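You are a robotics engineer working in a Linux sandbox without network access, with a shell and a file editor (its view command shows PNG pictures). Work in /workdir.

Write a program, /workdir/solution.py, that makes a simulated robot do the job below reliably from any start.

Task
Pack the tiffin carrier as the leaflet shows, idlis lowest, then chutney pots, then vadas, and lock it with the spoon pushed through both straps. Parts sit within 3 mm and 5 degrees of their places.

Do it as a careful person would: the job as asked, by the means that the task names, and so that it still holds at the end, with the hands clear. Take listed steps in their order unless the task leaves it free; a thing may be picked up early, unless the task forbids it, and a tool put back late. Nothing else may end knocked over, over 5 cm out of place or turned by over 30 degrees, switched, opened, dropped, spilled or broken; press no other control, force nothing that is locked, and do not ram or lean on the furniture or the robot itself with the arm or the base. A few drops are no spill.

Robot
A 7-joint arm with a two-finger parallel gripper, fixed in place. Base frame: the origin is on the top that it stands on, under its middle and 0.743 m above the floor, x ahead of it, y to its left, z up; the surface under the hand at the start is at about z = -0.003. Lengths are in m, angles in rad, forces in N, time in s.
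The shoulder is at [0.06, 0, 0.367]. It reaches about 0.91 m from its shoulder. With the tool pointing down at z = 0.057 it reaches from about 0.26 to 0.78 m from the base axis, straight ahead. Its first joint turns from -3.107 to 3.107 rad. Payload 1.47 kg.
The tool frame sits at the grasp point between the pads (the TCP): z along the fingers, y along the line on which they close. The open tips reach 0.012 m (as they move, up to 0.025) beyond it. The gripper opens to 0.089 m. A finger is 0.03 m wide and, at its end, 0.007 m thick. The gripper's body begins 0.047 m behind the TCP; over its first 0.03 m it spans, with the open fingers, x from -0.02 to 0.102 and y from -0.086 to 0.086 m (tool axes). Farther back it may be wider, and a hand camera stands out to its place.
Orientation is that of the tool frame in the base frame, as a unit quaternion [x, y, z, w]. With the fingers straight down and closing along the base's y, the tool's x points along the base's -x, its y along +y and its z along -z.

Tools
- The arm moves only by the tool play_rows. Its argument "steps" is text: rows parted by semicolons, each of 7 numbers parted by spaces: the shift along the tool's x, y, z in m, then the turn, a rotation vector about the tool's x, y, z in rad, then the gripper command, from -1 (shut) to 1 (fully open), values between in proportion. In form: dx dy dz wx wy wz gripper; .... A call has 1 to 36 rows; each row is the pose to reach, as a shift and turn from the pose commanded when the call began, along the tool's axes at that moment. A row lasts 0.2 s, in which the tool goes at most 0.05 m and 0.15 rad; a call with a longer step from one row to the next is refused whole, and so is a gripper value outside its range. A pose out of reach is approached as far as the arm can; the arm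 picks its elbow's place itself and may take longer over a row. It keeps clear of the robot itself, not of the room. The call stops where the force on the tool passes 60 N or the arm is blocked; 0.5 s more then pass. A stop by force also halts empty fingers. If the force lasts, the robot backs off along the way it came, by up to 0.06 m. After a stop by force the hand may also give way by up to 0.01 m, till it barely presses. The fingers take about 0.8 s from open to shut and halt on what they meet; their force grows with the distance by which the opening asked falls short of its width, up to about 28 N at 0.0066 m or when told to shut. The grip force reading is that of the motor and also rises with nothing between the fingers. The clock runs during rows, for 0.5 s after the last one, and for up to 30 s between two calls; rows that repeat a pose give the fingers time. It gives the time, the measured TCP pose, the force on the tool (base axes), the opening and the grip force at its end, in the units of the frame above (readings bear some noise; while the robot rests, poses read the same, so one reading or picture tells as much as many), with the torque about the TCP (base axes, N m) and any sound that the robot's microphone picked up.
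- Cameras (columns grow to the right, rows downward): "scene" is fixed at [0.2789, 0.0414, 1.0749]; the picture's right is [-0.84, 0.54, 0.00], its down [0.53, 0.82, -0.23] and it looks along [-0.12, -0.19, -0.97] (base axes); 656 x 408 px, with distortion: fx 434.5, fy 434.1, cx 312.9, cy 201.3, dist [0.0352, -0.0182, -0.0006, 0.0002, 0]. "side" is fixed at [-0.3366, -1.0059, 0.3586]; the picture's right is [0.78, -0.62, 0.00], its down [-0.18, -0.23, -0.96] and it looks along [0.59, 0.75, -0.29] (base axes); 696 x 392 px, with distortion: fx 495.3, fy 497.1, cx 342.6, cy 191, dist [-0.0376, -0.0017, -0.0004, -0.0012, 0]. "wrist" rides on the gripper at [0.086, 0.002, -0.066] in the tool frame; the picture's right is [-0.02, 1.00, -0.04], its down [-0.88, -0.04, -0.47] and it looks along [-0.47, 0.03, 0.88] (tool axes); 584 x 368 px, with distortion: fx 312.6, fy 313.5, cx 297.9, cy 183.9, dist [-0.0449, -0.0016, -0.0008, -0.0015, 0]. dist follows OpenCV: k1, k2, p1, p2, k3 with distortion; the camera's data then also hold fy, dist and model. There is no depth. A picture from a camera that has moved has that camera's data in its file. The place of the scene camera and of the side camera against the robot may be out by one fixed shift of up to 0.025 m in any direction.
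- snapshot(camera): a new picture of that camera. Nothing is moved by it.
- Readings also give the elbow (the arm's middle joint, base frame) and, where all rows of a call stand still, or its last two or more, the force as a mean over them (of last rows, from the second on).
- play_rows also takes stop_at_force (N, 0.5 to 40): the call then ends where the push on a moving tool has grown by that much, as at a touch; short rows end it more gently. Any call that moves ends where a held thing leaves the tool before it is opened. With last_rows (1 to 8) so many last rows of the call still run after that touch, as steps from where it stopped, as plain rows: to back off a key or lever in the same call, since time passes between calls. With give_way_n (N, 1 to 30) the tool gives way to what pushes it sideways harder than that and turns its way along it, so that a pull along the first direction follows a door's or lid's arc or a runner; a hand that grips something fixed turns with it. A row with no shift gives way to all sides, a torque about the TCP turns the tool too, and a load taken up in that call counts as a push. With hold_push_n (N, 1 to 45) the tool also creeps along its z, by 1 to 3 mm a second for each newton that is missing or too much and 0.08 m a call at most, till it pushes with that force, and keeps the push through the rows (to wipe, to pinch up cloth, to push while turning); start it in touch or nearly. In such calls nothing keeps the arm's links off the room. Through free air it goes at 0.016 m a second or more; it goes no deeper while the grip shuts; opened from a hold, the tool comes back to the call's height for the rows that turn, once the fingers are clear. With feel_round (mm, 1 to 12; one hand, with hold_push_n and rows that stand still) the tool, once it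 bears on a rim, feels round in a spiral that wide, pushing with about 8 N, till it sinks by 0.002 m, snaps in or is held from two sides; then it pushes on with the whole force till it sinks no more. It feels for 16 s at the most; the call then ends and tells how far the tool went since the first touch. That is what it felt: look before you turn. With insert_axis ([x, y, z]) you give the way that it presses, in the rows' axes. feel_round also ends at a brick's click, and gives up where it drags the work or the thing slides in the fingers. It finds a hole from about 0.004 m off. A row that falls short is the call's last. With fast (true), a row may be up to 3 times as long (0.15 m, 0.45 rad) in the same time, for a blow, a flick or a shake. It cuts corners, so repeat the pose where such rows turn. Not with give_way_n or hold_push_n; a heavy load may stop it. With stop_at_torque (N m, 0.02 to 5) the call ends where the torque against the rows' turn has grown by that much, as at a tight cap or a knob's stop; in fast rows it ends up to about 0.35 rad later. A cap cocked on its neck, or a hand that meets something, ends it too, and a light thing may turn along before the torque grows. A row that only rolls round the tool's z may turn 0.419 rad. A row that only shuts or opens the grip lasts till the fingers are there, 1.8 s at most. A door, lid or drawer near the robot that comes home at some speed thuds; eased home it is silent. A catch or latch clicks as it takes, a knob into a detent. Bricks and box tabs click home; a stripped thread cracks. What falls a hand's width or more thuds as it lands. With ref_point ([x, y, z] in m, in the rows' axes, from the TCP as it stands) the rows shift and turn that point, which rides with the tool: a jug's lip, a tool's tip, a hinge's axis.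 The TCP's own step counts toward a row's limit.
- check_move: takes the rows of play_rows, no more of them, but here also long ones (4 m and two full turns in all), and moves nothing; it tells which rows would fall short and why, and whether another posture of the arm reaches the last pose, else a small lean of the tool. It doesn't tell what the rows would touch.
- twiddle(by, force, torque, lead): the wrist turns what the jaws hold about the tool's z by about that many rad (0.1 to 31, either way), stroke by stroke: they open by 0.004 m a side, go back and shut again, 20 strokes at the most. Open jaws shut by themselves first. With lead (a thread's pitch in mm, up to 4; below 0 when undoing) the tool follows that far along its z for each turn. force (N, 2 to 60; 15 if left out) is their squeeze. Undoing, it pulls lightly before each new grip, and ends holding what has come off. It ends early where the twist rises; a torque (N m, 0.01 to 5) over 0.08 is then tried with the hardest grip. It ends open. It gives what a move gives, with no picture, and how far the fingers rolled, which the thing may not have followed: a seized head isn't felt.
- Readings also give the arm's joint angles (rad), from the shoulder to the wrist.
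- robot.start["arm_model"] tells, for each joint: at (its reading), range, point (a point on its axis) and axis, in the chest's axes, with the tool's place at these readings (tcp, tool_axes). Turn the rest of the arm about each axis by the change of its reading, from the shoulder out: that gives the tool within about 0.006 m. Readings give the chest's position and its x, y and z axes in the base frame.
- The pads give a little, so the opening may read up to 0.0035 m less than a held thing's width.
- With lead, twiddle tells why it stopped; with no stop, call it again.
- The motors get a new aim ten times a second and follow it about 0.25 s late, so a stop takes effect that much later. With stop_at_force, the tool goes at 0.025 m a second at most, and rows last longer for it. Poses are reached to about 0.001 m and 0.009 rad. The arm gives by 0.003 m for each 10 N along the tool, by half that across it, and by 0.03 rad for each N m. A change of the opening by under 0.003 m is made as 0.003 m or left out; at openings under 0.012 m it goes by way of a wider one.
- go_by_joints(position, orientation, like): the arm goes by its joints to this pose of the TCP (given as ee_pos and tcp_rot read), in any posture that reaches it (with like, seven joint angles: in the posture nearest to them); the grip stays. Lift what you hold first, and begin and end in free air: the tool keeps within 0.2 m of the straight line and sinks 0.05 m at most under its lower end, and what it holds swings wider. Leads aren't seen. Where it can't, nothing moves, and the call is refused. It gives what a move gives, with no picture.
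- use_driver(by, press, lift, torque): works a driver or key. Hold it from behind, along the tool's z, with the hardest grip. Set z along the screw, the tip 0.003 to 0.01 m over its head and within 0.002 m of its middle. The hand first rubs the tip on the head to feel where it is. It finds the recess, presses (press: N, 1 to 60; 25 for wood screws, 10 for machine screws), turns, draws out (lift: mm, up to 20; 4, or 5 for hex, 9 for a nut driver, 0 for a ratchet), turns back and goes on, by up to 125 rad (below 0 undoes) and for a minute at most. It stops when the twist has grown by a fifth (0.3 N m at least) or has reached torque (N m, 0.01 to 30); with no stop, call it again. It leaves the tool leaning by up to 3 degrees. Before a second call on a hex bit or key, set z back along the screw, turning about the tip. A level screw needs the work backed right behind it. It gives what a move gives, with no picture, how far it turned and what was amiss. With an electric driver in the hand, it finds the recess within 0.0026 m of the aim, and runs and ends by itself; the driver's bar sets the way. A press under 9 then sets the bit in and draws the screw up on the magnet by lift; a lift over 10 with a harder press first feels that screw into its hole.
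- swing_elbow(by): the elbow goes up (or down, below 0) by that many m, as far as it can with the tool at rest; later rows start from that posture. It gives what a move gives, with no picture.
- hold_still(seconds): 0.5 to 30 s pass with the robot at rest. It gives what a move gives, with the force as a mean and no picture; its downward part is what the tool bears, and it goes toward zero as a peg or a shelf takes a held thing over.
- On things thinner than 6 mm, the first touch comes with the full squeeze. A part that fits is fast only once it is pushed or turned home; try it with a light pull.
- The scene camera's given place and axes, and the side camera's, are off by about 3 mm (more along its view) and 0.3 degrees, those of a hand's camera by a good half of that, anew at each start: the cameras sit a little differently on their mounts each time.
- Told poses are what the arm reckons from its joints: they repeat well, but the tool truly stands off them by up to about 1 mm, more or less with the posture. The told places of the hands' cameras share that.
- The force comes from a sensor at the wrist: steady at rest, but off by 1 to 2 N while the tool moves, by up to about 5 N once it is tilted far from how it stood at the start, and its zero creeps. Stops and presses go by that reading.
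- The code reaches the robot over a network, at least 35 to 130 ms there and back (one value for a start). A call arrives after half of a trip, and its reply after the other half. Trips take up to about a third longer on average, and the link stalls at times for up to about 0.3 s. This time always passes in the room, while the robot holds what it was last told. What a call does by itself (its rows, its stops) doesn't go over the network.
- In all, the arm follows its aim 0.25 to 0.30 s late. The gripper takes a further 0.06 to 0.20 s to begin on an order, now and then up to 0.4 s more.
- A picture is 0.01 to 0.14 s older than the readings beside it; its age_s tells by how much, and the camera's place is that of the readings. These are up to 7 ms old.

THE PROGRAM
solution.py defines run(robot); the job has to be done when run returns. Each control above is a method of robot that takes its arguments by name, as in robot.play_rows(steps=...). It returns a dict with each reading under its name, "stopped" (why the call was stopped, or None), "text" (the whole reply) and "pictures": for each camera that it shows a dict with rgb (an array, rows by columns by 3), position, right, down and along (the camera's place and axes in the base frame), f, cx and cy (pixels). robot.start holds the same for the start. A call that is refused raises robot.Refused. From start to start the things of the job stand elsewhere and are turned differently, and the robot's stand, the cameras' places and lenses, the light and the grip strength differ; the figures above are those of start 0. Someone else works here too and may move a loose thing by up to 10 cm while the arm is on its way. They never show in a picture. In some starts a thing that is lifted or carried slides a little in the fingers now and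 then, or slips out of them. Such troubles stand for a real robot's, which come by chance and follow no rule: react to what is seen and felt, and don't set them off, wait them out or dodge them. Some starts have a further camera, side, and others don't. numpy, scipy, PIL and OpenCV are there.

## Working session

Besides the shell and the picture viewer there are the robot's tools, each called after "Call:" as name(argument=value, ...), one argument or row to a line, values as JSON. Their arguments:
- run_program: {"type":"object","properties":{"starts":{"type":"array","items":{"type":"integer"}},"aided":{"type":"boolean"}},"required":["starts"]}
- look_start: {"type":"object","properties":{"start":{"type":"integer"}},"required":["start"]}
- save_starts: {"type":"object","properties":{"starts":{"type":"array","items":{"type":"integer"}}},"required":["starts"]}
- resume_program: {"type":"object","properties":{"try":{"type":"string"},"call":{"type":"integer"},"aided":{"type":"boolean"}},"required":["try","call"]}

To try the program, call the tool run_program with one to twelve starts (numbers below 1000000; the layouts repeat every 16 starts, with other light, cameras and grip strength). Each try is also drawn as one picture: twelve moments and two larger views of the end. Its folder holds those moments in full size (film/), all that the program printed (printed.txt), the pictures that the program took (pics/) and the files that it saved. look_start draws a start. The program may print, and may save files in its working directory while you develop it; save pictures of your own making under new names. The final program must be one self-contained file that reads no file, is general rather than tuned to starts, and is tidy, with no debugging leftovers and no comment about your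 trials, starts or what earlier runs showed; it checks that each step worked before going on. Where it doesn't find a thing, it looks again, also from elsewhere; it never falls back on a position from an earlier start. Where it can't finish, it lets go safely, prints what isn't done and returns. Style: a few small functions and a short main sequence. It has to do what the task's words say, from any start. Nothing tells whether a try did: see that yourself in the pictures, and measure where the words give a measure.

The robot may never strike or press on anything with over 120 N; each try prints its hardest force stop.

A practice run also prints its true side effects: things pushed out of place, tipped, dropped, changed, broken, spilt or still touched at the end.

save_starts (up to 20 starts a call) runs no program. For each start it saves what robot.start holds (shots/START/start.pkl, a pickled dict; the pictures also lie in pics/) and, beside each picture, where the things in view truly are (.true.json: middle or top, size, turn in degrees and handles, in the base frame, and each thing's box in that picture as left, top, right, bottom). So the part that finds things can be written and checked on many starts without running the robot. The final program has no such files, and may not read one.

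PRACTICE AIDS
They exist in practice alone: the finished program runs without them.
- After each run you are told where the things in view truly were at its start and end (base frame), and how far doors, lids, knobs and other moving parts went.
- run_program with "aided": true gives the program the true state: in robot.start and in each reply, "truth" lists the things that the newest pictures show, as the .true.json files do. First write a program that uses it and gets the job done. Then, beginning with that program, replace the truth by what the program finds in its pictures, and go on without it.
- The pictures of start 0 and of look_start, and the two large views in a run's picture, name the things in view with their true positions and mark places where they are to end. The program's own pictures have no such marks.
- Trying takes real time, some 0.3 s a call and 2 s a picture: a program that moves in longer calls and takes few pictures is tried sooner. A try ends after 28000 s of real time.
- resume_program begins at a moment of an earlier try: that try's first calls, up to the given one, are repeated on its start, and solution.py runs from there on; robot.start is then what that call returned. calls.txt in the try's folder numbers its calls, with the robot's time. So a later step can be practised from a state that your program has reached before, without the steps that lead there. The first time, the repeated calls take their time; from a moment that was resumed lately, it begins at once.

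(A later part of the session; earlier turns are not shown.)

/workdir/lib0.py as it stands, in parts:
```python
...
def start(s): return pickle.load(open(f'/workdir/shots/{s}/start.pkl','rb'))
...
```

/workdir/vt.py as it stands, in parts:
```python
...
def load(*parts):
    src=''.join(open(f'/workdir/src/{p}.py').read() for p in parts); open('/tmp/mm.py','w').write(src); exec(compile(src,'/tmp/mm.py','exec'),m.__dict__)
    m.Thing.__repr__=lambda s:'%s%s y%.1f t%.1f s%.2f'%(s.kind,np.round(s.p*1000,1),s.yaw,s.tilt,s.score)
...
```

Call:
run_program(
  starts=[134,135,136,137,141,144,145,146,147,148,149,163],
  aided=true,
)

```text
start 134: the program ran to its end; ended at 1508 s after 1111 calls; force stops 0; side effects: none; picture: runs/054_start134/film.png
truly, at the start (base frame, m): tiffin frame middle [0.3, -0.345, 0.079], turned -178.0 degrees; tiffin tin middle [0.336, -0.131, 0.02], turned 166.0 degrees; tiffin tin middle [0.195, -0.128, 0.02], turned -32.0 degrees; tiffin tin middle [0.339, 0.004, 0.02], turned -179.0 degrees; tiffin lid middle [0.208, 0.013, 0.011], turned 134.0 degrees; idli middle [0.331, -0.537, 0.008], turned 56.0 degrees; idli middle [0.339, -0.59, 0.008], turned 79.0 degrees; idli middle [0.197, -0.616, 0.008], turned 86.0 degrees; idli middle [0.213, -0.537, 0.008], turned 161.0 degrees; chutney pot middle [0.282, -0.617, 0.012], turned 33.0 degrees; chutney pot middle [0.338, -0.663, 0.012], turned -26.0 degrees; chutney pot middle [0.359, -0.717, 0.012], turned -155.0 degrees; vada middle [0.369, -0.456, 0.004], turned -111.0 degrees; vada middle [0.2, -0.725, 0.008], turned 109.0 degrees; vada middle [0.275, -0.682, 0.008], turned 161.0 degrees; tiffin handle middle [-0.008, -0.66, 0.018], turned -82.0 degrees
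truly, at the end (base frame, m): tiffin frame middle [0.3, -0.345, 0.079], turned -178.0 degrees; tiffin tin middle [0.3, -0.344, 0.02], turned 90.0 degrees; tiffin tin middle [0.3, -0.345, 0.097], turned -71.0 degrees; tiffin tin middle [0.3, -0.344, 0.059], turned 71.0 degrees; tiffin lid middle [0.299, -0.344, 0.127], turned -64.0 degrees; idli middle [0.276, -0.322, 0.013], turned -62.0 degrees; idli middle [0.321, -0.322, 0.013], turned -180.0 degrees; idli middle [0.323, -0.366, 0.013], turned 138.0 degrees; idli middle [0.278, -0.368, 0.013], turned 88.0 degrees; chutney pot middle [0.327, -0.358, 0.057], turned 82.0 degrees; chutney pot middle [0.298, -0.314, 0.057], turned -49.0 degrees; chutney pot middle [0.275, -0.361, 0.057], turned 133.0 degrees; vada middle [0.299, -0.316, 0.091], turned -139.0 degrees; vada middle [0.274, -0.362, 0.091], turned 47.0 degrees; vada middle [0.327, -0.359, 0.091], turned -142.0 degrees; tiffin handle middle [0.3, -0.344, 0.164], turned 2.0 degrees

start 135: the program ran to its end; ended at 1552 s after 1083 calls; force stops 0; side effects: none; picture: runs/054_start135/film.png
truly, at the start (base frame, m): tiffin frame middle [0.495, -0.213, 0.08], turned -164.0 degrees; tiffin tin middle [0.825, -0.075, 0.022], turned -11.0 degrees; tiffin tin middle [0.693, -0.097, 0.022], turned -73.0 degrees; tiffin tin middle [0.847, -0.224, 0.022], turned -32.0 degrees; tiffin lid middle [0.695, -0.23, 0.013], turned -137.0 degrees; idli middle [0.415, -0.355, 0.005], turned 1.0 degrees; idli middle [0.218, -0.244, 0.009], turned -106.0 degrees; idli middle [0.189, -0.375, 0.009], turned -142.0 degrees; idli middle [0.302, -0.22, 0.009], turned 1.0 degrees; chutney pot middle [0.27, -0.357, 0.014], turned -86.0 degrees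; chutney pot middle [0.278, -0.287, 0.014], turned -123.0 degrees; chutney pot middle [0.2, -0.296, 0.014], turned 93.0 degrees; vada middle [0.114, -0.372, 0.009], turned -114.0 degrees; vada middle [0.129, -0.231, 0.009], turned -100.0 degrees; vada middle [0.134, -0.291, 0.009], turned 11.0 degrees; tiffin handle middle [0.205, -0.177, 0.023], turned 3.0 degrees
truly, at the end (base frame, m): tiffin frame middle [0.495, -0.213, 0.08], turned -164.0 degrees; tiffin tin middle [0.495, -0.213, 0.06], turned 44.0 degrees; tiffin tin middle [0.496, -0.213, 0.021], turned -87.0 degrees; tiffin tin middle [0.495, -0.214, 0.099], turned -34.0 degrees; tiffin lid middle [0.495, -0.214, 0.129], turned -135.0 degrees; idli middle [0.482, -0.241, 0.015], turned -132.0 degrees; idli middle [0.468, -0.198, 0.015], turned -45.0 degrees; idli middle [0.525, -0.228, 0.015], turned -31.0 degrees; idli middle [0.511, -0.185, 0.015], turned -143.0 degrees; chutney pot middle [0.474, -0.235, 0.058], turned 106.0 degrees; chutney pot middle [0.524, -0.221, 0.058], turned 163.0 degrees; chutney pot middle [0.487, -0.185, 0.058], turned -96.0 degrees; vada middle [0.486, -0.184, 0.092], turned 143.0 degrees; vada middle [0.524, -0.22, 0.092], turned -134.0 degrees; vada middle [0.475, -0.235, 0.092], turned 88.0 degrees; tiffin handle middle [0.495, -0.212, 0.166], turned 16.0 degrees

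start 136: the program ran to its end; ended at 1536 s after 1085 calls; force stops 0; side effects: none; picture: runs/054_start136/film.png
truly, at the start (base frame, m): tiffin frame middle [0.3, -0.216, 0.077], turned 77.0 degrees; tiffin tin middle [0.375, 0.052, 0.02], turned -25.0 degrees; tiffin tin middle [0.241, 0.027, 0.02], turned -40.0 degrees; tiffin tin middle [0.347, 0.183, 0.02], turned -30.0 degrees; tiffin lid middle [0.214, 0.179, 0.012], turned -38.0 degrees; idli middle [0.427, -0.193, 0.004], turned -156.0 degrees; idli middle [0.458, -0.431, 0.008], turned 177.0 degrees; idli middle [0.34, -0.521, 0.008], turned -64.0 degrees; idli middle [0.444, -0.556, 0.008], turned 66.0 degrees; chutney pot middle [0.4, -0.452, 0.013], turned 57.0 degrees; chutney pot middle [0.322, -0.377, 0.013], turned 79.0 degrees; chutney pot middle [0.468, -0.493, 0.013], turned -31.0 degrees; vada middle [0.396, -0.262, 0.004], turned -91.0 degrees; vada middle [0.338, -0.451, 0.008], turned -129.0 degrees; vada middle [0.39, -0.545, 0.008], turned -116.0 degrees; tiffin handle middle [0.276, -0.467, 0.022], turned 90.0 degrees
truly, at the end (base frame, m): tiffin frame middle [0.3, -0.216, 0.077], turned 77.0 degrees; tiffin tin middle [0.3, -0.217, 0.058], turned -27.0 degrees; tiffin tin middle [0.299, -0.216, 0.095], turned -54.0 degrees; tiffin tin middle [0.299, -0.216, 0.02], turned -103.0 degrees; tiffin lid middle [0.3, -0.216, 0.124], turned -121.0 degrees; idli middle [0.283, -0.189, 0.014], turned -170.0 degrees; idli middle [0.325, -0.2, 0.014], turned -120.0 degrees; idli middle [0.315, -0.242, 0.014], turned -82.0 degrees; idli middle [0.273, -0.232, 0.014], turned 73.0 degrees; chutney pot middle [0.32, -0.195, 0.056], turned 155.0 degrees;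 chutney pot middle [0.271, -0.21, 0.056], turned 121.0 degrees; chutney pot middle [0.309, -0.244, 0.056], turned -63.0 degrees; vada middle [0.271, -0.209, 0.089], turned -125.0 degrees; vada middle [0.319, -0.195, 0.089], turned -12.0 degrees; vada middle [0.308, -0.244, 0.089], turned -139.0 degrees; tiffin handle middle [0.3, -0.217, 0.16], turned 77.0 degrees

start 137: the program ran to its end; ended at 1934 s after 1342 calls; force stops 0; side effects: none; picture: runs/054_start137/film.png
truly, at the start (base frame, m): tiffin frame middle [0.343, -0.365, 0.081], turned 130.0 degrees; tiffin tin middle [0.253, -0.614, 0.025], turned -70.0 degrees; tiffin tin middle [0.422, -0.743, 0.025], turned 160.0 degrees; tiffin tin middle [0.418, -0.602, 0.025], turned 132.0 degrees; tiffin lid middle [0.292, -0.758, 0.017], turned 60.0 degrees; idli middle [0.313, -0.068, 0.013], turned -102.0 degrees; idli middle [0.358, 0.014, 0.013], turned 68.0 degrees; idli middle [0.43, -0.114, 0.013], turned -106.0 degrees; idli middle [0.432, -0.179, 0.013], turned 152.0 degrees; chutney pot middle [0.444, -0.061, 0.017], turned -46.0 degrees; chutney pot middle [0.456, 0.009, 0.017], turned 38.0 degrees; chutney pot middle [0.29, -0.169, 0.017], turned -154.0 degrees; vada middle [0.346, -0.162, 0.013], turned 69.0 degrees; vada middle [0.368, -0.073, 0.013], turned -106.0 degrees; vada middle [0.294, 0.006, 0.013], turned -153.0 degrees; tiffin handle middle [0.13, -0.638, 0.022], turned 91.0 degrees
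truly, at the end (base frame, m): tiffin frame middle [0.336, -0.36, 0.081], turned 131.0 degrees; tiffin tin middle [0.336, -0.36, 0.025], turned -49.0 degrees; tiffin tin middle [0.335, -0.359, 0.099], turned -140.0 degrees; tiffin tin middle [0.336, -0.36, 0.062], turned 143.0 degrees; tiffin lid middle [0.336, -0.359, 0.127], turned 104.0 degrees; idli middle [0.334, -0.391, 0.018], turned 129.0 degrees; idli middle [0.338, -0.329, 0.018], turned 24.0 degrees; idli middle [0.367, -0.362, 0.018], turned 165.0 degrees; idli middle [0.304, -0.357, 0.018], turned -177.0 degrees; chutney pot middle [0.331, -0.332, 0.06], turned -16.0 degrees; chutney pot middle [0.363, -0.37, 0.06], turned 104.0 degrees; chutney pot middle [0.315, -0.379, 0.06], turned 47.0 degrees; vada middle [0.331, -0.332, 0.092], turned -49.0 degrees; vada middle [0.363, -0.369, 0.092], turned 30.0 degrees; vada middle [0.313, -0.377, 0.092], turned -113.0 degrees; tiffin handle middle [0.336, -0.36, 0.163], turned 131.0 degrees
Starting over with the idli: the idli is not where it was
Starting over with the handle: it slipped out of the fingers

start 141: the program ran to its end; ended at 1595 s after 1177 calls; force stops 0; side effects: none; picture: runs/054_start141/film.png
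truly, at the start (base frame, m): tiffin frame middle [0.408, -0.022, 0.077], turned 95.0 degrees; tiffin tin middle [0.214, -0.097, 0.018], turned -103.0 degrees; tiffin tin middle [0.328, -0.202, 0.018], turned -151.0 degrees; tiffin tin middle [0.228, -0.293, 0.018], turned 148.0 degrees; tiffin lid middle [0.123, -0.206, 0.009], turned 87.0 degrees; idli middle [0.72, 0.09, 0.005], turned -12.0 degrees; idli middle [0.632, 0.035, 0.005], turned -160.0 degrees; idli middle [0.673, 0.214, 0.005], turned -74.0 degrees; idli middle [0.721, 0.241, 0.005], turned -110.0 degrees; chutney pot middle [0.608, 0.181, 0.01], turned -178.0 degrees; chutney pot middle [0.566, 0.138, 0.01], turned -69.0 degrees; chutney pot middle [0.797, 0.128, 0.01], turned 50.0 degrees; vada middle [0.507, -0.165, 0.001], turned -171.0 degrees; vada middle [0.663, 0.136, 0.005], turned -48.0 degrees; vada middle [0.734, 0.165, 0.005], turned 179.0 degrees; tiffin handle middle [0.735, 0.038, 0.019], turned -151.0 degrees
truly, at the end (base frame, m): tiffin frame middle [0.499, -0.041, 0.077], turned 96.0 degrees; tiffin tin middle [0.498, -0.04, 0.096], turned -69.0 degrees; tiffin tin middle [0.499, -0.041, 0.057], turned 104.0 degrees; tiffin tin middle [0.499, -0.04, 0.018], turned -126.0 degrees; tiffin lid middle [0.499, -0.04, 0.127], turned 150.0 degrees; idli middle [0.479, -0.065, 0.011], turned -118.0 degrees; idli middle [0.474, -0.02, 0.011], turned -40.0 degrees; idli middle [0.524, -0.062, 0.011], turned 156.0 degrees; idli middle [0.52, -0.016, 0.011], turned -122.0 degrees; chutney pot middle [0.53, -0.038, 0.055], turned 168.0 degrees; chutney pot middle [0.487, -0.067, 0.055], turned 172.0 degrees; chutney pot middle [0.482, -0.016, 0.055], turned 169.0 degrees; vada middle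 [0.529, -0.038, 0.089], turned 160.0 degrees; vada middle [0.485, -0.068, 0.089], turned -171.0 degrees; vada middle [0.481, -0.016, 0.089], turned -82.0 degrees; tiffin handle middle [0.498, -0.041, 0.164], turned 96.0 degrees

start 144: the program ran to its end; ended at 1561 s after 1083 calls; force stops 0; side effects: none; picture: runs/054_start144/film.png
truly, at the start (base frame, m): tiffin frame middle [0.207, -0.243, 0.09], turned 92.0 degrees; tiffin tin middle [0.211, -0.036, 0.025], turned 81.0 degrees; tiffin tin middle [0.359, -0.068, 0.025], turned 123.0 degrees; tiffin tin middle [0.236, 0.112, 0.025], turned 77.0 degrees; tiffin lid middle [0.391, 0.086, 0.016], turned -177.0 degrees; idli middle [0.349, -0.362, 0.007], turned 166.0 degrees; idli middle [0.176, -0.411, 0.012], turned -160.0 degrees; idli middle [0.126, -0.527, 0.012], turned -76.0 degrees; idli middle [0.274, -0.607, 0.012], turned -150.0 degrees; chutney pot middle [0.299, -0.531, 0.017], turned -64.0 degrees; chutney pot middle [0.236, -0.675, 0.017], turned -174.0 degrees; chutney pot middle [0.17, -0.63, 0.017], turned -138.0 degrees; vada middle [0.242, -0.453, 0.012], turned 174.0 degrees; vada middle [0.215, -0.548, 0.012], turned 16.0 degrees; vada middle [0.104, -0.608, 0.012], turned 32.0 degrees; tiffin handle middle [0.084, -0.494, 0.027], turned 67.0 degrees
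truly, at the end (base frame, m): tiffin frame middle [0.207, -0.243, 0.09], turned 92.0 degrees; tiffin tin middle [0.208, -0.242, 0.111], turned -7.0 degrees; tiffin tin middle [0.208, -0.242, 0.025], turned -75.0 degrees; tiffin tin middle [0.207, -0.242, 0.068], turned -21.0 degrees; tiffin lid middle [0.207, -0.243, 0.144], turned -85.0 degrees; idli middle [0.185, -0.267, 0.018], turned -17.0 degrees; idli middle [0.183, -0.219, 0.018], turned -93.0 degrees; idli middle [0.233, -0.216, 0.018], turned 31.0 degrees; idli middle [0.234, -0.266, 0.018], turned -148.0 degrees; chutney pot middle [0.223, -0.213, 0.066], turned 68.0 degrees; chutney pot middle [0.225, -0.271, 0.066], turned -172.0 degrees; chutney pot middle [0.175, -0.243, 0.066], turned -58.0 degrees; vada middle [0.175, -0.244, 0.104], turned -110.0 degrees; vada middle [0.224, -0.213, 0.104], turned 157.0 degrees; vada middle [0.224, -0.271, 0.104], turned 53.0 degrees; tiffin handle middle [0.208, -0.244, 0.186], turned 91.0 degrees
Starting over with the idli: the idli is not where it was
Starting over with the handle: a pose is out of reach
Stopped, as a pose is out of reach. Not packed: handle, spoon

start 145: the program ran to its end; ended at 2195 s after 1625 calls; force stops 0; side effects: none; picture: runs/054_start145/film.png
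truly, at the start (base frame, m): tiffin frame middle [0.334, -0.259, 0.076], turned -5.0 degrees; tiffin tin middle [0.37, -0.448, 0.019], turned -136.0 degrees; tiffin tin middle [0.203, -0.617, 0.019], turned -42.0 degrees; tiffin tin middle [0.339, -0.594, 0.019], turned -38.0 degrees; tiffin lid middle [0.2, -0.474, 0.011], turned 67.0 degrees; idli middle [0.29, 0.081, 0.006], turned -177.0 degrees; idli middle [0.275, -0.051, 0.006], turned 174.0 degrees; idli middle [0.423, -0.034, 0.006], turned -45.0 degrees; idli middle [0.414, -0.11, 0.006], turned 72.0 degrees; chutney pot middle [0.328, -0.095, 0.011], turned 73.0 degrees; chutney pot middle [0.359, -0.019, 0.011], turned -125.0 degrees; chutney pot middle [0.4, 0.02, 0.011], turned -38.0 degrees; vada middle [0.358, 0.085, 0.006], turned 170.0 degrees; vada middle [0.291, 0.02, 0.006], turned 2.0 degrees; vada middle [0.434, 0.086, 0.006], turned 26.0 degrees; tiffin handle middle [0.053, -0.477, 0.016], turned 75.0 degrees
truly, at the end (base frame, m): tiffin frame middle [0.335, -0.259, 0.076], turned -5.0 degrees; tiffin tin middle [0.335, -0.259, 0.094], turned -120.0 degrees; tiffin tin middle [0.335, -0.259, 0.019], turned 43.0 degrees; tiffin tin middle [0.335, -0.26, 0.056], turned -5.0 degrees; tiffin lid middle [0.335, -0.26, 0.123], turned 91.0 degrees; idli middle [0.31, -0.279, 0.012], turned 117.0 degrees; idli middle [0.354, -0.283, 0.012], turned 5.0 degrees; idli middle [0.358, -0.239, 0.012], turned -50.0 degrees; idli middle [0.314, -0.235, 0.012], turned -83.0 degrees; chutney pot middle [0.337, -0.229, 0.054], turned -132.0 degrees; chutney pot middle [0.358, -0.276, 0.054], turned 0.0 degrees; chutney pot middle [0.309, -0.271, 0.054], turned -59.0 degrees; vada middle [0.308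, -0.272, 0.087], turned 115.0 degrees; vada middle [0.359, -0.276, 0.087], turned 71.0 degrees; tiffin handle middle [0.334, -0.259, 0.159], turned -5.0 degrees; tiffin spoon middle [0.314, -0.258, 0.141], turned 175.0 degrees
Starting over with the tin: the tin is not where it was
Starting over with the handle: the handle does not seat

start 146: the program ran to its end; ended at 1785 s after 1344 calls; force stops 0; side effects: none; picture: runs/054_start146/film.png
truly, at the start (base frame, m): tiffin frame middle [0.315, -0.267, 0.092], turned 104.0 degrees; tiffin tin middle [0.229, 0.056, 0.028], turned -62.0 degrees; tiffin tin middle [0.408, -0.076, 0.028], turned -132.0 degrees; tiffin tin middle [0.376, 0.063, 0.028], turned -75.0 degrees; tiffin lid middle [0.242, -0.087, 0.018], turned 130.0 degrees; idli middle [0.466, -0.363, 0.015], turned -125.0 degrees; idli middle [0.522, -0.436, 0.015], turned -130.0 degrees; idli middle [0.531, -0.502, 0.015], turned -10.0 degrees; idli middle [0.583, -0.536, 0.015], turned -160.0 degrees; chutney pot middle [0.469, -0.498, 0.02], turned -10.0 degrees; chutney pot middle [0.367, -0.514, 0.02], turned 51.0 degrees; chutney pot middle [0.425, -0.424, 0.02], turned 104.0 degrees; vada middle [0.336, -0.444, 0.015], turned 136.0 degrees; vada middle [0.408, -0.594, 0.015], turned -164.0 degrees; vada middle [0.499, -0.555, 0.015], turned 173.0 degrees; tiffin handle middle [0.257, -0.654, 0.026], turned -93.0 degrees
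truly, at the end (base frame, m): tiffin frame middle [0.315, -0.267, 0.092], turned 104.0 degrees; tiffin tin middle [0.314, -0.266, 0.113], turned -80.0 degrees; tiffin tin middle [0.315, -0.267, 0.028], turned -148.0 degrees; tiffin tin middle [0.315, -0.266, 0.071], turned 130.0 degrees; tiffin lid middle [0.314, -0.267, 0.147], turned 114.0 degrees; idli middle [0.285, -0.249, 0.021], turned -91.0 degrees; idli middle [0.333, -0.238, 0.021], turned -32.0 degrees; idli middle [0.298, -0.296, 0.021], turned -162.0 degrees; idli middle [0.344, -0.285, 0.021], turned -172.0 degrees; chutney pot middle [0.338, -0.291, 0.069], turned -21.0 degrees; chutney pot middle [0.325, -0.236, 0.069], turned -165.0 degrees; chutney pot middle [0.283, -0.275, 0.069], turned 167.0 degrees; vada middle [0.282, -0.275, 0.106], turned -149.0 degrees; vada middle [0.337, -0.291, 0.106], turned -151.0 degrees; vada middle [0.323, -0.236, 0.106], turned -63.0 degrees; tiffin handle middle [0.315, -0.268, 0.188], turned -77.0 degrees
Starting over with the pot: it slipped out of the fingers
Starting over with the pot: it slipped out of the fingers
Starting over with the pot: the pot is not where it was

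start 147: the program ran to its end; ended at 1729 s after 1155 calls; force stops 0; side effects: none; picture: runs/054_start147/film.png
truly, at the start (base frame, m): tiffin frame middle [0.252, 0.01, 0.089], turned -177.0 degrees; tiffin tin middle [0.202, 0.277, 0.023], turned -176.0 degrees; tiffin tin middle [0.343, 0.218, 0.023], turned -96.0 degrees; tiffin tin middle [0.399, 0.353, 0.023], turned 114.0 degrees; tiffin lid middle [0.259, 0.411, 0.014], turned 38.0 degrees; idli middle [0.413, -0.008, 0.005], turned 9.0 degrees; idli middle [0.234, -0.149, 0.01], turned 138.0 degrees; idli middle [0.363, -0.292, 0.01], turned 51.0 degrees; idli middle [0.215, -0.262, 0.01], turned -126.0 degrees; chutney pot middle [0.313, -0.175, 0.015], turned 50.0 degrees; chutney pot middle [0.359, -0.356, 0.015], turned 65.0 degrees; chutney pot middle [0.208, -0.326, 0.015], turned 43.0 degrees; vada middle [0.373, -0.197, 0.01], turned 177.0 degrees; vada middle [0.284, -0.266, 0.01], turned 169.0 degrees; vada middle [0.275, -0.329, 0.01], turned 3.0 degrees; tiffin handle middle [0.0, -0.292, 0.021], turned -104.0 degrees
truly, at the end (base frame, m): tiffin frame middle [0.251, 0.011, 0.089], turned -154.0 degrees; tiffin tin middle [0.25, 0.012, 0.11], turned 110.0 degrees; tiffin tin middle [0.25, 0.011, 0.067], turned -90.0 degrees; tiffin tin middle [0.25, 0.012, 0.024], turned 91.0 degrees; tiffin lid middle [0.251, 0.012, 0.144], turned 10.0 degrees; idli middle [0.238, -0.022, 0.016], turned 16.0 degrees; idli middle [0.284, 0.0, 0.016], turned 23.0 degrees; idli middle [0.261, 0.046, 0.016], turned 16.0 degrees; idli middle [0.216, 0.022, 0.016], turned -74.0 degrees; chutney pot middle [0.266, -0.019, 0.065], turned 21.0 degrees; chutney pot middle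 [0.269, 0.039, 0.065], turned 157.0 degrees; chutney pot middle [0.217, 0.014, 0.065], turned -117.0 degrees; vada middle [0.269, 0.04, 0.103], turned -118.0 degrees; vada middle [0.266, -0.019, 0.103], turned -60.0 degrees; vada middle [0.217, 0.014, 0.103], turned -86.0 degrees; tiffin handle middle [0.252, 0.011, 0.185], turned 26.0 degrees

start 148: the program ran to its end; ended at 1855 s after 1370 calls; force stops 0; side effects: none; picture: runs/054_start148/film.png
truly, at the start (base frame, m): tiffin frame middle [0.365, -0.23, 0.079], turned 37.0 degrees; tiffin tin middle [0.359, 0.023, 0.019], turned 73.0 degrees; tiffin tin middle [0.222, 0.004, 0.019], turned 7.0 degrees; tiffin tin middle [0.341, 0.155, 0.019], turned -83.0 degrees; tiffin lid middle [0.204, 0.136, 0.01], turned 125.0 degrees; idli middle [0.463, -0.587, 0.006], turned -28.0 degrees; idli middle [0.379, -0.392, 0.006], turned -90.0 degrees; idli middle [0.477, -0.504, 0.006], turned -144.0 degrees; idli middle [0.329, -0.471, 0.006], turned 117.0 degrees; chutney pot middle [0.39, -0.563, 0.011], turned 156.0 degrees; chutney pot middle [0.466, -0.431, 0.011], turned -61.0 degrees; chutney pot middle [0.398, -0.472, 0.011], turned -91.0 degrees; vada middle [0.431, -0.373, 0.006], turned -12.0 degrees; vada middle [0.329, -0.589, 0.006], turned -151.0 degrees; vada middle [0.321, -0.412, 0.006], turned -30.0 degrees; tiffin handle middle [0.272, -0.5, 0.02], turned -83.0 degrees
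truly, at the end (base frame, m): tiffin frame middle [0.365, -0.23, 0.079], turned 37.0 degrees; tiffin tin middle [0.365, -0.231, 0.058], turned 0.0 degrees; tiffin tin middle [0.366, -0.231, 0.098], turned -57.0 degrees; tiffin tin middle [0.365, -0.23, 0.019], turned 172.0 degrees; tiffin lid middle [0.366, -0.231, 0.129], turned 52.0 degrees; idli middle [0.331, -0.225, 0.012], turned -147.0 degrees; idli middle [0.369, -0.197, 0.012], turned -74.0 degrees; idli middle [0.397, -0.236, 0.012], turned -113.0 degrees; idli middle [0.36, -0.262, 0.012], turned 73.0 degrees; chutney pot middle [0.352, -0.259, 0.056], turned 97.0 degrees; chutney pot middle [0.346, -0.205, 0.056], turned -69.0 degrees; chutney pot middle [0.396, -0.227, 0.056], turned -19.0 degrees; vada middle [0.346, -0.205, 0.091], turned 9.0 degrees; vada middle [0.354, -0.259, 0.091], turned 150.0 degrees; vada middle [0.396, -0.227, 0.091], turned 96.0 degrees; tiffin handle middle [0.365, -0.231, 0.167], turned 37.0 degrees
Starting over with the idli: the idli is not where it was

start 149: the program ran to its end; ended at 2236 s after 1567 calls; force stops 0; side effects: none; picture: runs/054_start149/film.png
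truly, at the start (base frame, m): tiffin frame middle [0.246, 0.014, 0.09], turned -174.0 degrees; tiffin tin middle [0.159, 0.361, 0.025], turned 156.0 degrees; tiffin tin middle [0.184, 0.216, 0.025], turned -79.0 degrees; tiffin tin middle [0.316, 0.374, 0.025], turned 59.0 degrees; tiffin lid middle [0.328, 0.223, 0.015], turned 124.0 degrees; idli middle [0.391, 0.019, 0.007], turned 109.0 degrees; idli middle [0.416, -0.323, 0.012], turned -36.0 degrees; idli middle [0.302, -0.17, 0.012], turned -135.0 degrees; idli middle [0.243, -0.176, 0.012], turned -143.0 degrees; chutney pot middle [0.373, -0.161, 0.017], turned 26.0 degrees; chutney pot middle [0.341, -0.228, 0.017], turned 77.0 degrees; chutney pot middle [0.339, -0.313, 0.017], turned 34.0 degrees; vada middle [0.275, -0.326, 0.012], turned -20.0 degrees; vada middle [0.412, -0.251, 0.012], turned 140.0 degrees; vada middle [0.257, -0.244, 0.012], turned -111.0 degrees; tiffin handle middle [0.2, -0.269, 0.027], turned 105.0 degrees
truly, at the end (base frame, m): tiffin frame middle [0.255, 0.016, 0.09], turned -151.0 degrees; tiffin tin middle [0.255, 0.017, 0.111], turned 124.0 degrees; tiffin tin middle [0.255, 0.016, 0.068], turned -100.0 degrees; tiffin tin middle [0.256, 0.015, 0.026], turned 28.0 degrees; tiffin lid middle [0.255, 0.016, 0.144], turned 113.0 degrees; idli middle [0.245, -0.019, 0.018], turned -88.0 degrees; idli middle [0.266, 0.049, 0.018], turned 83.0 degrees; idli middle [0.221, 0.024, 0.018], turned -107.0 degrees; idli middle [0.289, 0.007, 0.018], turned -105.0 degrees; chutney pot middle [0.271, -0.013, 0.066], turned -5.0 degrees; chutney pot middle [0.222, 0.016, 0.066], turned 116.0 degrees; chutney pot middle [0.272, 0.044, 0.066], turned -122.0 degrees; vada middle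 [0.222, 0.017, 0.103], turned 28.0 degrees; vada middle [0.272, 0.044, 0.103], turned -160.0 degrees; vada middle [0.271, -0.013, 0.103], turned 7.0 degrees; tiffin handle middle [0.256, 0.015, 0.185], turned -151.0 degrees

start 163: the program ran to its end; ended at 2706 s after 1988 calls; force stops 0; side effects: none; picture: runs/054_start163/film.png
truly, at the start (base frame, m): tiffin frame middle [0.252, 0.01, 0.089], turned -177.0 degrees; tiffin tin middle [0.202, 0.277, 0.023], turned -176.0 degrees; tiffin tin middle [0.343, 0.218, 0.023], turned -96.0 degrees; tiffin tin middle [0.399, 0.353, 0.023], turned 114.0 degrees; tiffin lid middle [0.259, 0.411, 0.014], turned 38.0 degrees; idli middle [0.413, -0.008, 0.005], turned 9.0 degrees; idli middle [0.234, -0.149, 0.01], turned 138.0 degrees; idli middle [0.363, -0.292, 0.01], turned 51.0 degrees; idli middle [0.215, -0.262, 0.01], turned -126.0 degrees; chutney pot middle [0.313, -0.175, 0.015], turned 50.0 degrees; chutney pot middle [0.359, -0.356, 0.015], turned 65.0 degrees; chutney pot middle [0.208, -0.326, 0.015], turned 43.0 degrees; vada middle [0.373, -0.197, 0.01], turned 177.0 degrees; vada middle [0.284, -0.266, 0.01], turned 169.0 degrees; vada middle [0.275, -0.329, 0.01], turned 3.0 degrees; tiffin handle middle [0.0, -0.292, 0.021], turned -104.0 degrees
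truly, at the end (base frame, m): tiffin frame middle [0.253, 0.009, 0.089], turned -176.0 degrees; tiffin tin middle [0.255, 0.009, 0.11], turned 88.0 degrees; tiffin tin middle [0.253, 0.009, 0.067], turned -122.0 degrees; tiffin tin middle [0.252, 0.01, 0.024], turned 68.0 degrees; tiffin lid middle [0.255, 0.009, 0.144], turned -12.0 degrees; idli middle [0.228, -0.019, 0.016], turned -152.0 degrees; idli middle [0.279, -0.014, 0.016], turned 3.0 degrees; idli middle [0.276, 0.037, 0.016], turned -36.0 degrees; idli middle [0.225, 0.033, 0.016], turned -97.0 degrees; chutney pot middle [0.223, 0.024, 0.065], turned 57.0 degrees; chutney pot middle [0.281, 0.027, 0.065], turned 134.0 degrees; chutney pot middle [0.257, -0.026, 0.065], turned 27.0 degrees; vada middle [0.283, 0.027, 0.103], turned -135.0 degrees; vada middle [0.256, -0.025, 0.103], turned -82.0 degrees; vada middle [0.223, 0.023, 0.103], turned 28.0 degrees; tiffin handle middle [0.253, 0.009, 0.185], turned 4.0 degrees
Starting over with the idli: the idli does not go in
Starting over with the pot: the pot is not where it was
Starting over with the pot: the pot is not where it was
Starting over with the pot: the pot is not where it was
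Starting over with the pot: the pot is not where it was
Starting over with the pot: the pot is not where it was
Starting over with the lid: the lid is not where it was
Starting over with the spoon: the spoon does not go through the straps
```

```bash
cd /workdir && ./rs 054 && ./fin 054 && ./sp 054; cat lg
```

```text
134: ~ t0.8/1.0 i0.9/0.5 i0.5/0.9 i1.5/1.7 > i0.5/0.9 i1.1/1.5 t0.5/0.5 ~ p0.5/0.7 p1.4/1.5 > p0.6/1.2 p0.8/1.1 t0.1/0.1 v0.9/1.3 v0.6/0.6 v1.7/2.2 > v1.3/0.1 > v0.1/0.9 l1.3/1.4 h0.7/1.0 s1.7
135: t1.1/0.1 i1.1/1.5 i0.8/1.3 i1.7/1.8 > i0.4/0.6 i0.7/1.0 t1.3/1.5 p0.8/1.2 p0.3/1.3 p0.3/1.9 t2.9/3.0 > t1.0/1.7 v0.5/0.6 v0.5/0.3 v1.1/0.5 l1.4/1.0 ~ h0.8/1.0 s2.0
136: t0.8/1.0 i0.5/0.9 i0.7/1.3 i0.8/0.9 i0.2/0.9 t0.7/1.0 p0.1/0.6 p0.7/0.3 p1.1/1.8 ~ t2.4/2.8 > t0.7/0.3 v0.1/0.6 v0.4/0.5 v0.6/1.5 l2.9/2.8 > l0.3/0.2 ~ h1.1/1.1 s1.7
137: t0.3/0.7 i1.2/0.9 i1.1/1.8 ! i0.2/0.9 > i0.7/0.6 i0.9/0.9 > i0.8/0.9 > i0.6/0.8 > i0.7/0.8 > i0.7/0.8 t1.4/2.4 > t1.2/1.6 p0.3/1.3 p0.6/1.3 p0.6/2.1 ~ t0.2/0.8 v0.8/1.1 v0.6/1.6 v1.1/0.5 l1.5/1.6 ! ~ h0.4/1.2 ~ s16.2 > s1.6
141: t0.3/1.0 i1.5/1.0 > i0.6/1.0 i0.8/1.3 i0.9/1.0 i3.5/3.4 > i0.4/1.0 t0.5/0.0 p0.4/1.0 p0.9/1.1 p0.5/0.9 ~ t0.7/1.0 v0.2/0.9 v0.7/1.0 v0.6/0.9 ~ l2.1/3.2 > l2.1/3.2 > l0.8/1.0 ~ h0.9/1.1 s1.8
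144: t1.2/1.0 i0.9/1.3 i0.7/1.7 ! i1.2/1.0 i1.1/2.2 t2.1/1.4 > t2.3/2.2 > t0.9/1.0 p0.3/0.6 p0.7/1.0 p0.9/1.7 ~ t1.4/1.4 v1.1/1.0 v0.8/1.6 v1.0/1.1 > v1.0/1.1 > v1.0/1.1 l2.3/2.1 > l0.7/0.5 ~ !
145: ! t1.4/1.0 > t1.4/1.0 > t0.3/0.2 i0.7/0.6 i2.1/2.1 > i0.5/0.6 i1.2/1.0 > i2.3/2.2 > i0.6/0.6 t0.9/1.1 p0.4/0.6 p1.6/2.0 > p0.9/1.0 p1.1/1.0 t1.4/1.0 > t0.7/1.0 v0.6/0.6 v0.7/1.2 > v1.2/1.0 l1.0/1.0 ~ ! h0.9/0.3 s3.5 > s3.4 > s3.1 > s3.3 > s3.2
146: t0.5/0.2 > i0.6/1.1 i0.8/1.1 i1.9/2.1 > i0.5/0.6 i1.4/1.4 t1.7/1.1 > t0.8/1.5 p0.2/0.9 ! ! ! p0.7/0.5 p0.4/1.0 ~ t0.7/1.0 v1.3/1.3 > v0.4/0.9 v0.5/0.5 v0.2/1.0 l1.8/1.4 > l1.6/1.7 > l0.3/1.4 h0.5/0.3 s2.6 > s3.7 > s1.6
147: t1.3/1.4 i1.0/1.9 i1.1/2.6 i4.2/5.0 > i2.0/2.7 > i0.7/2.0 i1.6/2.5 > i0.3/1.3 t1.7/1.5 > t1.6/1.1 > t0.5/1.1 p0.6/1.3 p1.0/0.8 p0.4/0.6 t1.3/1.2 v1.2/1.8 v0.6/0.8 v0.3/0.5 l1.0/1.0 h1.0/1.0 s1.8
148: ~ t1.7/1.0 > t1.1/1.4 i1.4/1.4 > i1.5/2.6 > i0.2/1.5 i0.9/0.6 i1.4/1.5 > i1.9/1.7 > i0.8/0.9 ! i1.9/1.4 > i0.8/1.8 t0.5/1.1 p1.5/1.1 > p1.1/1.4 p0.3/1.0 p0.4/0.9 t1.1/1.4 v1.1/1.3 v0.7/1.8 v1.3/1.5 > v1.0/0.7 l2.1/2.3 > l1.6/1.5 h0.6/1.0 s1.7
149: t0.9/0.3 i0.3/0.8 i0.6/2.0 i1.5/0.8 > i2.1/2.4 > i1.4/2.0 > i2.8/1.6 > i0.5/1.1 i5.8/6.2 > i2.1/2.3 > i1.7/1.4 > i1.5/2.4 > i0.8/1.7 > i1.0/1.7 t1.6/1.0 > t0.5/0.0 p0.6/0.7 p0.4/0.7 p0.4/1.1 t1.3/1.6 v0.2/0.6 v0.3/0.6 v0.1/1.1 l2.1/2.3 > l0.8/1.1 h1.2/1.5 s5.0 > s2.2 > s1.6
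163: ~ t0.8/0.3 ! i0.1/1.0 i0.8/1.5 i1.0/1.5 i2.7/2.1 > i2.0/1.7 > i0.9/1.3 > i0.7/1.3 > i0.9/1.3 t1.2/1.1 p0.9/1.7 ! ! ! ! ! ~ p0.9/1.1 p0.9/1.7 t1.2/1.6 v1.1/1.5 ~ v2.2/3.4 > v2.0/1.2 > v1.0/1.7 v1.2/2.3 > v1.8/0.7 > v0.7/1.7 ! l2.4/2.8 > l1.3/1.4 h0.7/1.0 ~ ! s1.6
134: t1.0 i0.4 i0.8 i0.8 i1.5 t1.1 p0.5 p1.2 p1.5 t0.1 v1.4 v0.8 v1.1 l1.4 h1.0
135: t1.0 i2.6 i2.3 i1.0 i1.3 t0.5 p0.6 p0.8 p0.8 t1.3 v1.1 v0.6 v1.0 l1.3 h1.2
136: t1.0 i1.4 i1.3 i1.0 i0.9 t1.0 p0.6 p0.3 p0.9 t1.0 v0.6 v0.9 v0.8 l0.2 h1.1
137: t0.2 i0.6 i0.6 i1.8 i0.6 t0.2 p0.7 p0.6 p0.7 t1.4 v0.5 v0.6 v2.3 l1.3 h0.2
141: t1.1 i1.0 i1.3 i1.0 i1.0 t0.5 p1.0 p1.7 p1.0 t1.5 v1.1 v2.0 v1.0 l1.1 h1.1
144: t1.6 i1.6 i2.3 i1.8 i2.7 t1.1 p0.6 p1.0 p1.7 t1.4 v0.7 v1.7 v1.2 l0.5 h1.5
145: t0.7 i1.2 i1.0 i0.8 i1.0 t1.0 p0.6 p1.0 p1.0 t0.3 v0.9 v0.4 v0.7 l1.0 h1.0
146: t0.7 i0.9 i0.9 i0.1 i1.3 t1.0 p0.5 p1.1 p0.3 t1.4 v0.9 v1.2 v1.3 l1.4 h1.7
147: t1.4 i2.2 i1.6 i1.8 i1.2 t1.1 p0.8 p0.9 p0.3 t1.6 v1.5 v0.9 v0.4 l1.0 h1.2
148: t0.0 i0.6 i1.5 i0.9 i1.8 t1.1 p1.4 p1.0 p0.9 t1.4 v1.3 v0.9 v0.8 l1.5 h1.0
149: t1.4 i1.6 i1.7 i1.2 i0.8 t0.5 p0.6 p0.7 p0.4 t1.0 v0.8 v0.8 v0.7 l0.5 h1.5
163: t1.4 i1.4 i1.5 i2.1 i1.3 t0.5 p0.8 p0.3 p2.3 t2.1 v2.4 v0.7 v0.9 l2.0 h0.7
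134: P0.4 d-1.2 24z+1 [0.4 0.6]
135: P29.1 P3.1 d0.5 [0.6 1.2]
136: P6.7 d-0.5 [-0.1 0.9]
137: P58.0 P3.9 ~ d0.8 24z-1 20z+2 16z-2 12z-1 [11.1 -11.8] [0.4 -0.1]
141: P26.5 P0.2 d-0.5 24z+1 4z+2 [-0.8 0.6]
144: 
145: P29.0 P3.4 d-0.6 4y+2z+2 [-2.9 -1.] [-2.9 -1.] [-2.6 -0.6] [-2.8 -0.9] [-2.8 -0.5]
146: P25.8 P0.1 d0.5 136y-2 36z+2 [-0.5 -2.1] [-0.9 3.3] [-0.5 0.3]
147: P42.7 P2.9 d0.8 12z+1 [0.6 0.8]
148: P25.3 P0.2 d-0.4 [-0.3 -0.8]
149: P20.5 d-0.1 [-3.8 -2.8] [-0.3 1.5] [-0.4 -0.4]
163: P49.5 ? P22.4 d9.5 d0.7 X112(1.6) 112z-2 X108(1.7) X112(1.7) 116y-2z-3 X112(0.5) 116z+2 X112(1.9) X116(1.5) 120y+18z+1 X116(1.9) X120(-0.1) ~ d5.1 d-17.9 d-0.8 X148(0.4) X148(0.4) X152(0.1) X148(0.3) X148(0.4) 152z-1 X148(0.3) X148(0.3) X148(0.2) ! P28.9 d8.2 d1.0 [-0.3 0.5]
#!/bin/bash
# lg run from to: the log between call numbers, compact (Q=1 keeps joints, M=1 moments, H=1 holds)
f=$(ls -d /workdir/runs/$1*|head -1)/log.txt
awk -v a=$2 -v b=$3 '{if(match($0,/^   #[0-9]+/)) k=substr($0,5)+0; if(k>=a&&k<=b)print}' $f | grep -v -E "check_move every|squeeze|${H:+XXX} hold t" | sed -E "s/; the commanded pose is now the measured one//; s/${M:+XXX} M \[[^]]*\]//; s/${Q:+XXX} q \[[^]]*\]//; s/ t[0-9]+ / /; s/ r-?0\.[0-4]//; s/ tilt0//; s/ t0\.0//; s/stopped in row ([0-9]+).*as much as was asked.*/TOUCH\1/; s/stop_at=/@/; s/ +/ /g; s/\[ /[/g; s/ \]/]/g" | cut -c1-${W:-170}
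```

```bash
cd /workdir && grep -n "PLAN handle" runs/054_start144/log.txt; awk '/PLAN handle/{f=1} f' runs/054_start144/log.txt | grep -v hold | cut -c1-260 | tail -60
```

```text
1342:PLAN handle[  84.7 -493.4   -0.1] y66.8 t0.0 s0.52 c0.1 [-0.      0.      0.0309  0.      0.015 ] [  0.      0.014 180.      0.   ]
FELL ERR [-0.6  0.7  1.1] tilt0 dyaw0.3
   #1027 play 3 t1557 [ 195.  -248.7  336.1] y114.4 l4.3 r0.1 F [0.1, -0.7, 0.1] M [0.11, 0.02, -0.01] g88.8/0.0 q [-0.9 -0.7 -0.1  2.7 -0.1  1.2  0.2]  out of reach, approached as far as the arm can
GAVEUP Traceback (most recent call last):
  File "solution.py", line 1492, in pack
    self.correct(thing)
    ~~~~~~~~~~~~^^^^^^^
  File "solution.py", line 1413, in correct
    off, worst = max(zip(self.inspect(layer), layer), key=lambda pair: span(pair[0]))
                         ~~~~~~~~~~~~^^^^^^^
  File "solution.py", line 1343, in inspect
    bench, views = self.bench, [self.overlook()]
                                ~~~~~~~~~~~~~^^
  File "solution.py", line 1205, in overlook
    view = self.look_down(self.bench.frame)
  File "solution.py", line 1195, in look_down
    self.arm.travel(self.best_pose(thing, [Grasp(0.055, 0, height + self.bench.table - thing.p[2], lean, OPEN, ACROSS)
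    ~~~~~~~~~~~~~~~^^^^^^^^^^^^^^^^^^^^^^^^^^^^^^^^^^^^^^^^^^^^^^^^^^^^^^^^^^^^^^^^^^^^^^^^^^^^^^^^^^^^^^^^^^^^^^^^^^^
                                           for lean in leans]))
                                           ^^^^^^^^^^^^^^^^^^^^
  File "solution.py", line 300, in travel
    self.circle(gate)
    ~~~~~~~~~~~^^^^^^
  File "solution.py", line 317, in circle
    self.move(at_height(pose, goal.p[2]))
    ~~~~~~~~~^^^^^^^^^^^^^^^^^^^^^^^^^^^^
  File "solution.py", line 236, in move
    ended = self.note(self.robot.play_rows(steps=self.rows(poses[:36]), **options))
  File "solution.py", line 230, in note
    raise OutOfReach("a pose is out of reach")
<run_path>.OutOfReach: a pose is out of reach

During handling of the above exception, another exception occurred:

Traceback (most recent call last):
  File "solution.py", line 1519, in run
    packer.pack(*todo[0])
    ~~~~~~~~~~~^^^^^^^^^^
  File "solution.py", line 1499, in pack
    self.set_down()
    ~~~~~~~~~~~~~^^
  File "solution.py", line 1431, in set_down
    self.let_go()
    ~~~~~~~~~~~^^
  File "solution.py", line 1333, in let_go
    self.rise()
    ~~~~~~~~~^^
  File "solution.py", line 1337, in rise
    arm.move(shifted(arm.pose, 0.03 * UP), 0.01)
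    ~~~~~~~~^^^^^^^^^^^^^^^^^^^^^^^^^^^^^^^^^^^^
  File "solution.py", line 236, in move
    ended = self.note(self.robot.play_rows(steps=self.rows(poses[:36]), **options))
  File "solution.py", line 230, in note
    raise OutOfReach("a pose is out of reach")
<run_path>.OutOfReach: a pose is out of reach

   #1028 play 1 t1558 [ 194.8 -248.6  337. ] y114.3 l4.2 r0.2 F [0.01, -0.8, 0.14] M [0.09, -0.01, -0.01] g88.8/0.0 q [-0.9 -0.7 -0.1  2.7 -0.1  1.2  0.2] 
   #1031 snap s103
FELL ERR [-0.6  0.7  1.1] tilt0 dyaw0.3
   #1032 play 4 t1561 [ 195.1 -249.   346.2] y114.4 l4.2 r0.2 F [0.0, -0.7, 0.1] M [0.1, 0.01, -0.02] g88.8/0.2 q [-0.9 -0.8 -0.1  2.6 -0.1  1.2  0.2]  out of reach, approached as far as the arm can
cpu 112.77792367400001
```

```bash
cd /workdir && Q=1 W=250 ./lg 054_start144 1000 1027 | grep -v "^  " | head -50; python3 -c "
import pickle; d=pickle.load(open('runs/054_start144/start.pkl','rb')); print(d['arm_model']['range'])"
```

```text
 #1000 play 4 [207.1 -242.3 250.8] y91.5 l-0.0 F [0.3, -0.7, -0.8] g14.7/27.8 q [-1. -0.6 -0. 2.8 -0. 0.9 0.5] 
 #1001 hold [207.2 -242.5 251.2] y91.5 l0.1 F [0.19, -0.67, -0.94] g14.7/28.5 
 #1002 play 2 [207.2 -242.9 256.6] y91.5 l0.1 F [0.3, -0.8, -1.3] g14.7/28.9 q [-1. -0.6 -0. 2.8 -0. 0.9 0.5] 
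 #1003 play 1 [206.7 -241.7 256.5] y91.5 l0.1 F [0.1, -0.7, -1.2] g14.7/27.5 q [-1. -0.6 -0. 2.8 -0. 0.9 0.5] 
 #1004 play 8 @3 [207.5 -243.3 239.2] y91.5 l0.1 F [-0.2, 0.4, 0.9] g14.7/28.0 q [-1. -0.5 -0. 2.8 -0. 0.9 0.5] TOUCH7
 #1005 hold [207. -242.2 238.8] y91.5 l0.1 F [-0.1, -0.44, -0.73] g14.7/27.8 
seat 24.6 [-0.1 -0.4 0.2]
 #1006 play 3 [207.3 -242.5 254.] y91.5 l0.1 F [-0.3, -0.6, -1.3] g14.7/27.7 q [-1. -0.6 -0. 2.8 -0. 0.9 0.5] 
 #1007 hold [207.2 -242.3 253.7] y91.5 l0.1 F [-0.22, -0.63, -1.23] g14.7/27.7 
 #1008 snap s101
track handle[207.1 -242.8 194.5] y91.3 t0.4 s0.42 by [-0. 0.1 -3.2] ERR [0.1 0.2 -3.5] dyaw0.3 was0.33 +0
SLID 0.44 ERR [0.1 0.2 -3.5] dyaw0.3
 #1009 play 2 [207. -242.1 258.7] y91.5 l0.1 F [0.1, -0.5, -1.2] g14.7/27.6 q [-1. -0.6 -0. 2.8 -0. 1. 0.5] 
 #1010 play 1 [206.9 -242.3 259.4] y91.5 l0.1 F [-0.1, -0.5, -1.2] g14.7/27.8 q [-1. -0.6 -0. 2.8 -0. 1. 0.5] 
 #1011 play 8 @3 [207.8 -242. 228.3] y91.5 l-0.0 F [0.2, -0.8, -1.2] g14.7/27.7 q [-1. -0.5 -0. 2.8 -0. 0.8 0.5] 
 #1012 play 8 @3 [207.4 -242.7 219.1] y91.5 l-0.0 F [0.1, -0.8, -1.0] g14.7/27.7 q [-1. -0.5 -0. 2.8 -0. 0.8 0.5] 
 #1013 hold [207.5 -242.8 219.3] y91.5 l0.1 F [0.04, -0.68, -1.11] g14.7/27.8 
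seat 1.3 [0. -0.7 -0.2]
 #1014 hold [207.5 -242.8 219.3] y91.5 l0.1 F [0.04, -0.71, -1.11] g14.7/27.5 
sides {np.int64(0): 0.1, np.int64(-23): 15.1, np.int64(23): 15.0}
 #1015 play 1 [207.5 -242.9 219.3] y91.5 l0.1 F [0.04, -0.7, -0.13] g27.3/0.0 q [-1. -0.5 -0. 2.8 -0. 0.8 0.5] 
 #1016 hold [207.5 -242.8 219.2] y91.5 l0.1 F [0.06, -0.72, 0.21] g27.3/0.2 
 #1017 play 4 [207.2 -242.4 249.1] y91.5 l-0.0 F [-0.2, -0.3, 0.1] g27.3/0.1 q [-1. -0.6 -0. 2.8 -0. 0.9 0.5] 
 #1018 play 2 [207.4 -242.7 278.7] y91.5 l0.1 F [0.1, -0.7, 0.2] g26.9/0.0 q [-1. -0.6 -0. 2.7 -0. 1. 0.5] 
 #1019 play 1 [207.4 -242.8 278.5] y91.5 l0.1 F [0.16, -0.76, 0.22] g88.8/0.1 q [-1. -0.6 -0. 2.7 -0. 1. 0.5] 
 pose c0.1 282 [0.055 0. 0.26 18. 0.089]
 #1020 play 3 [207.1 -242.4 331.7] y91.5 l0.1 F [-0.2, -0.7, 0.0] g88.8/0.0 q [-1. -0.7 -0. 2.6 -0. 1.2 0.5] 
 #1020 REFUSED go_by_joints it found no way there; nothing moved
 #1020 REFUSED go_by_joints it found no way there; nothing moved
 #1020 REFUSED go_by_joints it found no way there; nothing moved
 #1021 play 3 [198.4 -247.3 329.6] y108.7 l2.9 F [0.2, -0.8, 0.2] g88.8/0.0 q [-0.9 -0.7 -0.1 2.7 -0.1 1.2 0.3] 
 #1022 play 3 [195.2 -249. 330.5] y114.4 l4.2 F [0.0, -0.6, 0.1] g88.8/0.1 q [-0.9 -0.7 -0.1 2.7 -0.1 1.1 0.2] out of reach, approached as far as the arm can
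TROUBLE a pose is out of reach
 #1023 play 1 [195.1 -249. 330.4] y114.3 l4.2 F [-0.06, -0.56, 0.2] g88.8/0.1 q [-0.9 -0.7 -0.1 2.7 -0.1 1.1 0.2] 
 #1024 hold [195.1 -249. 330.4] y114.3 l4.2 F [-0.09, -0.57, 0.2] g88.8/0.1 
 #1025 hold [195.1 -249. 330.4] y114.3 l4.2 F [-0.08, -0.59, 0.21] g88.8/0.0 
 #1026 snap s102
FELL ERR [-0.6 0.7 1.1] dyaw0.3
 #1027 play 3 [195. -248.7 336.1] y114.4 l4.3 F [0.1, -0.7, 0.1] g88.8/0.0 q [-0.9 -0.7 -0.1 2.7 -0.1 1.2 0.2] out of reach, approached as far as the arm can
GAVEUP Traceback (most recent call last):
 File "solution.py", line 1492, in pack
 self.correct(thing)
 ~~~~~~~~~~~~^^^^^^^
 File "solution.py", line 1413, in correct
 off, worst = max(zip(self.inspect(layer), layer), key=lambda pair: span(pair[0]))
 ~~~~~~~~~~~~^^^^^^^
 File "solution.py", line 1343, in inspect
 bench, views = self.bench, [self.overlook()]
 ~~~~~~~~~~~~~^^
 File "solution.py", line 1205, in overlook
[[-3.05433, 3.05433], [-2.02458, 2.05949], [-3.05433, 3.05433], [-0.05236, 3.15905], [-3.05433, 3.05433], [-1.65806, 3.10669], [-3.05433, 3.05433]]
```

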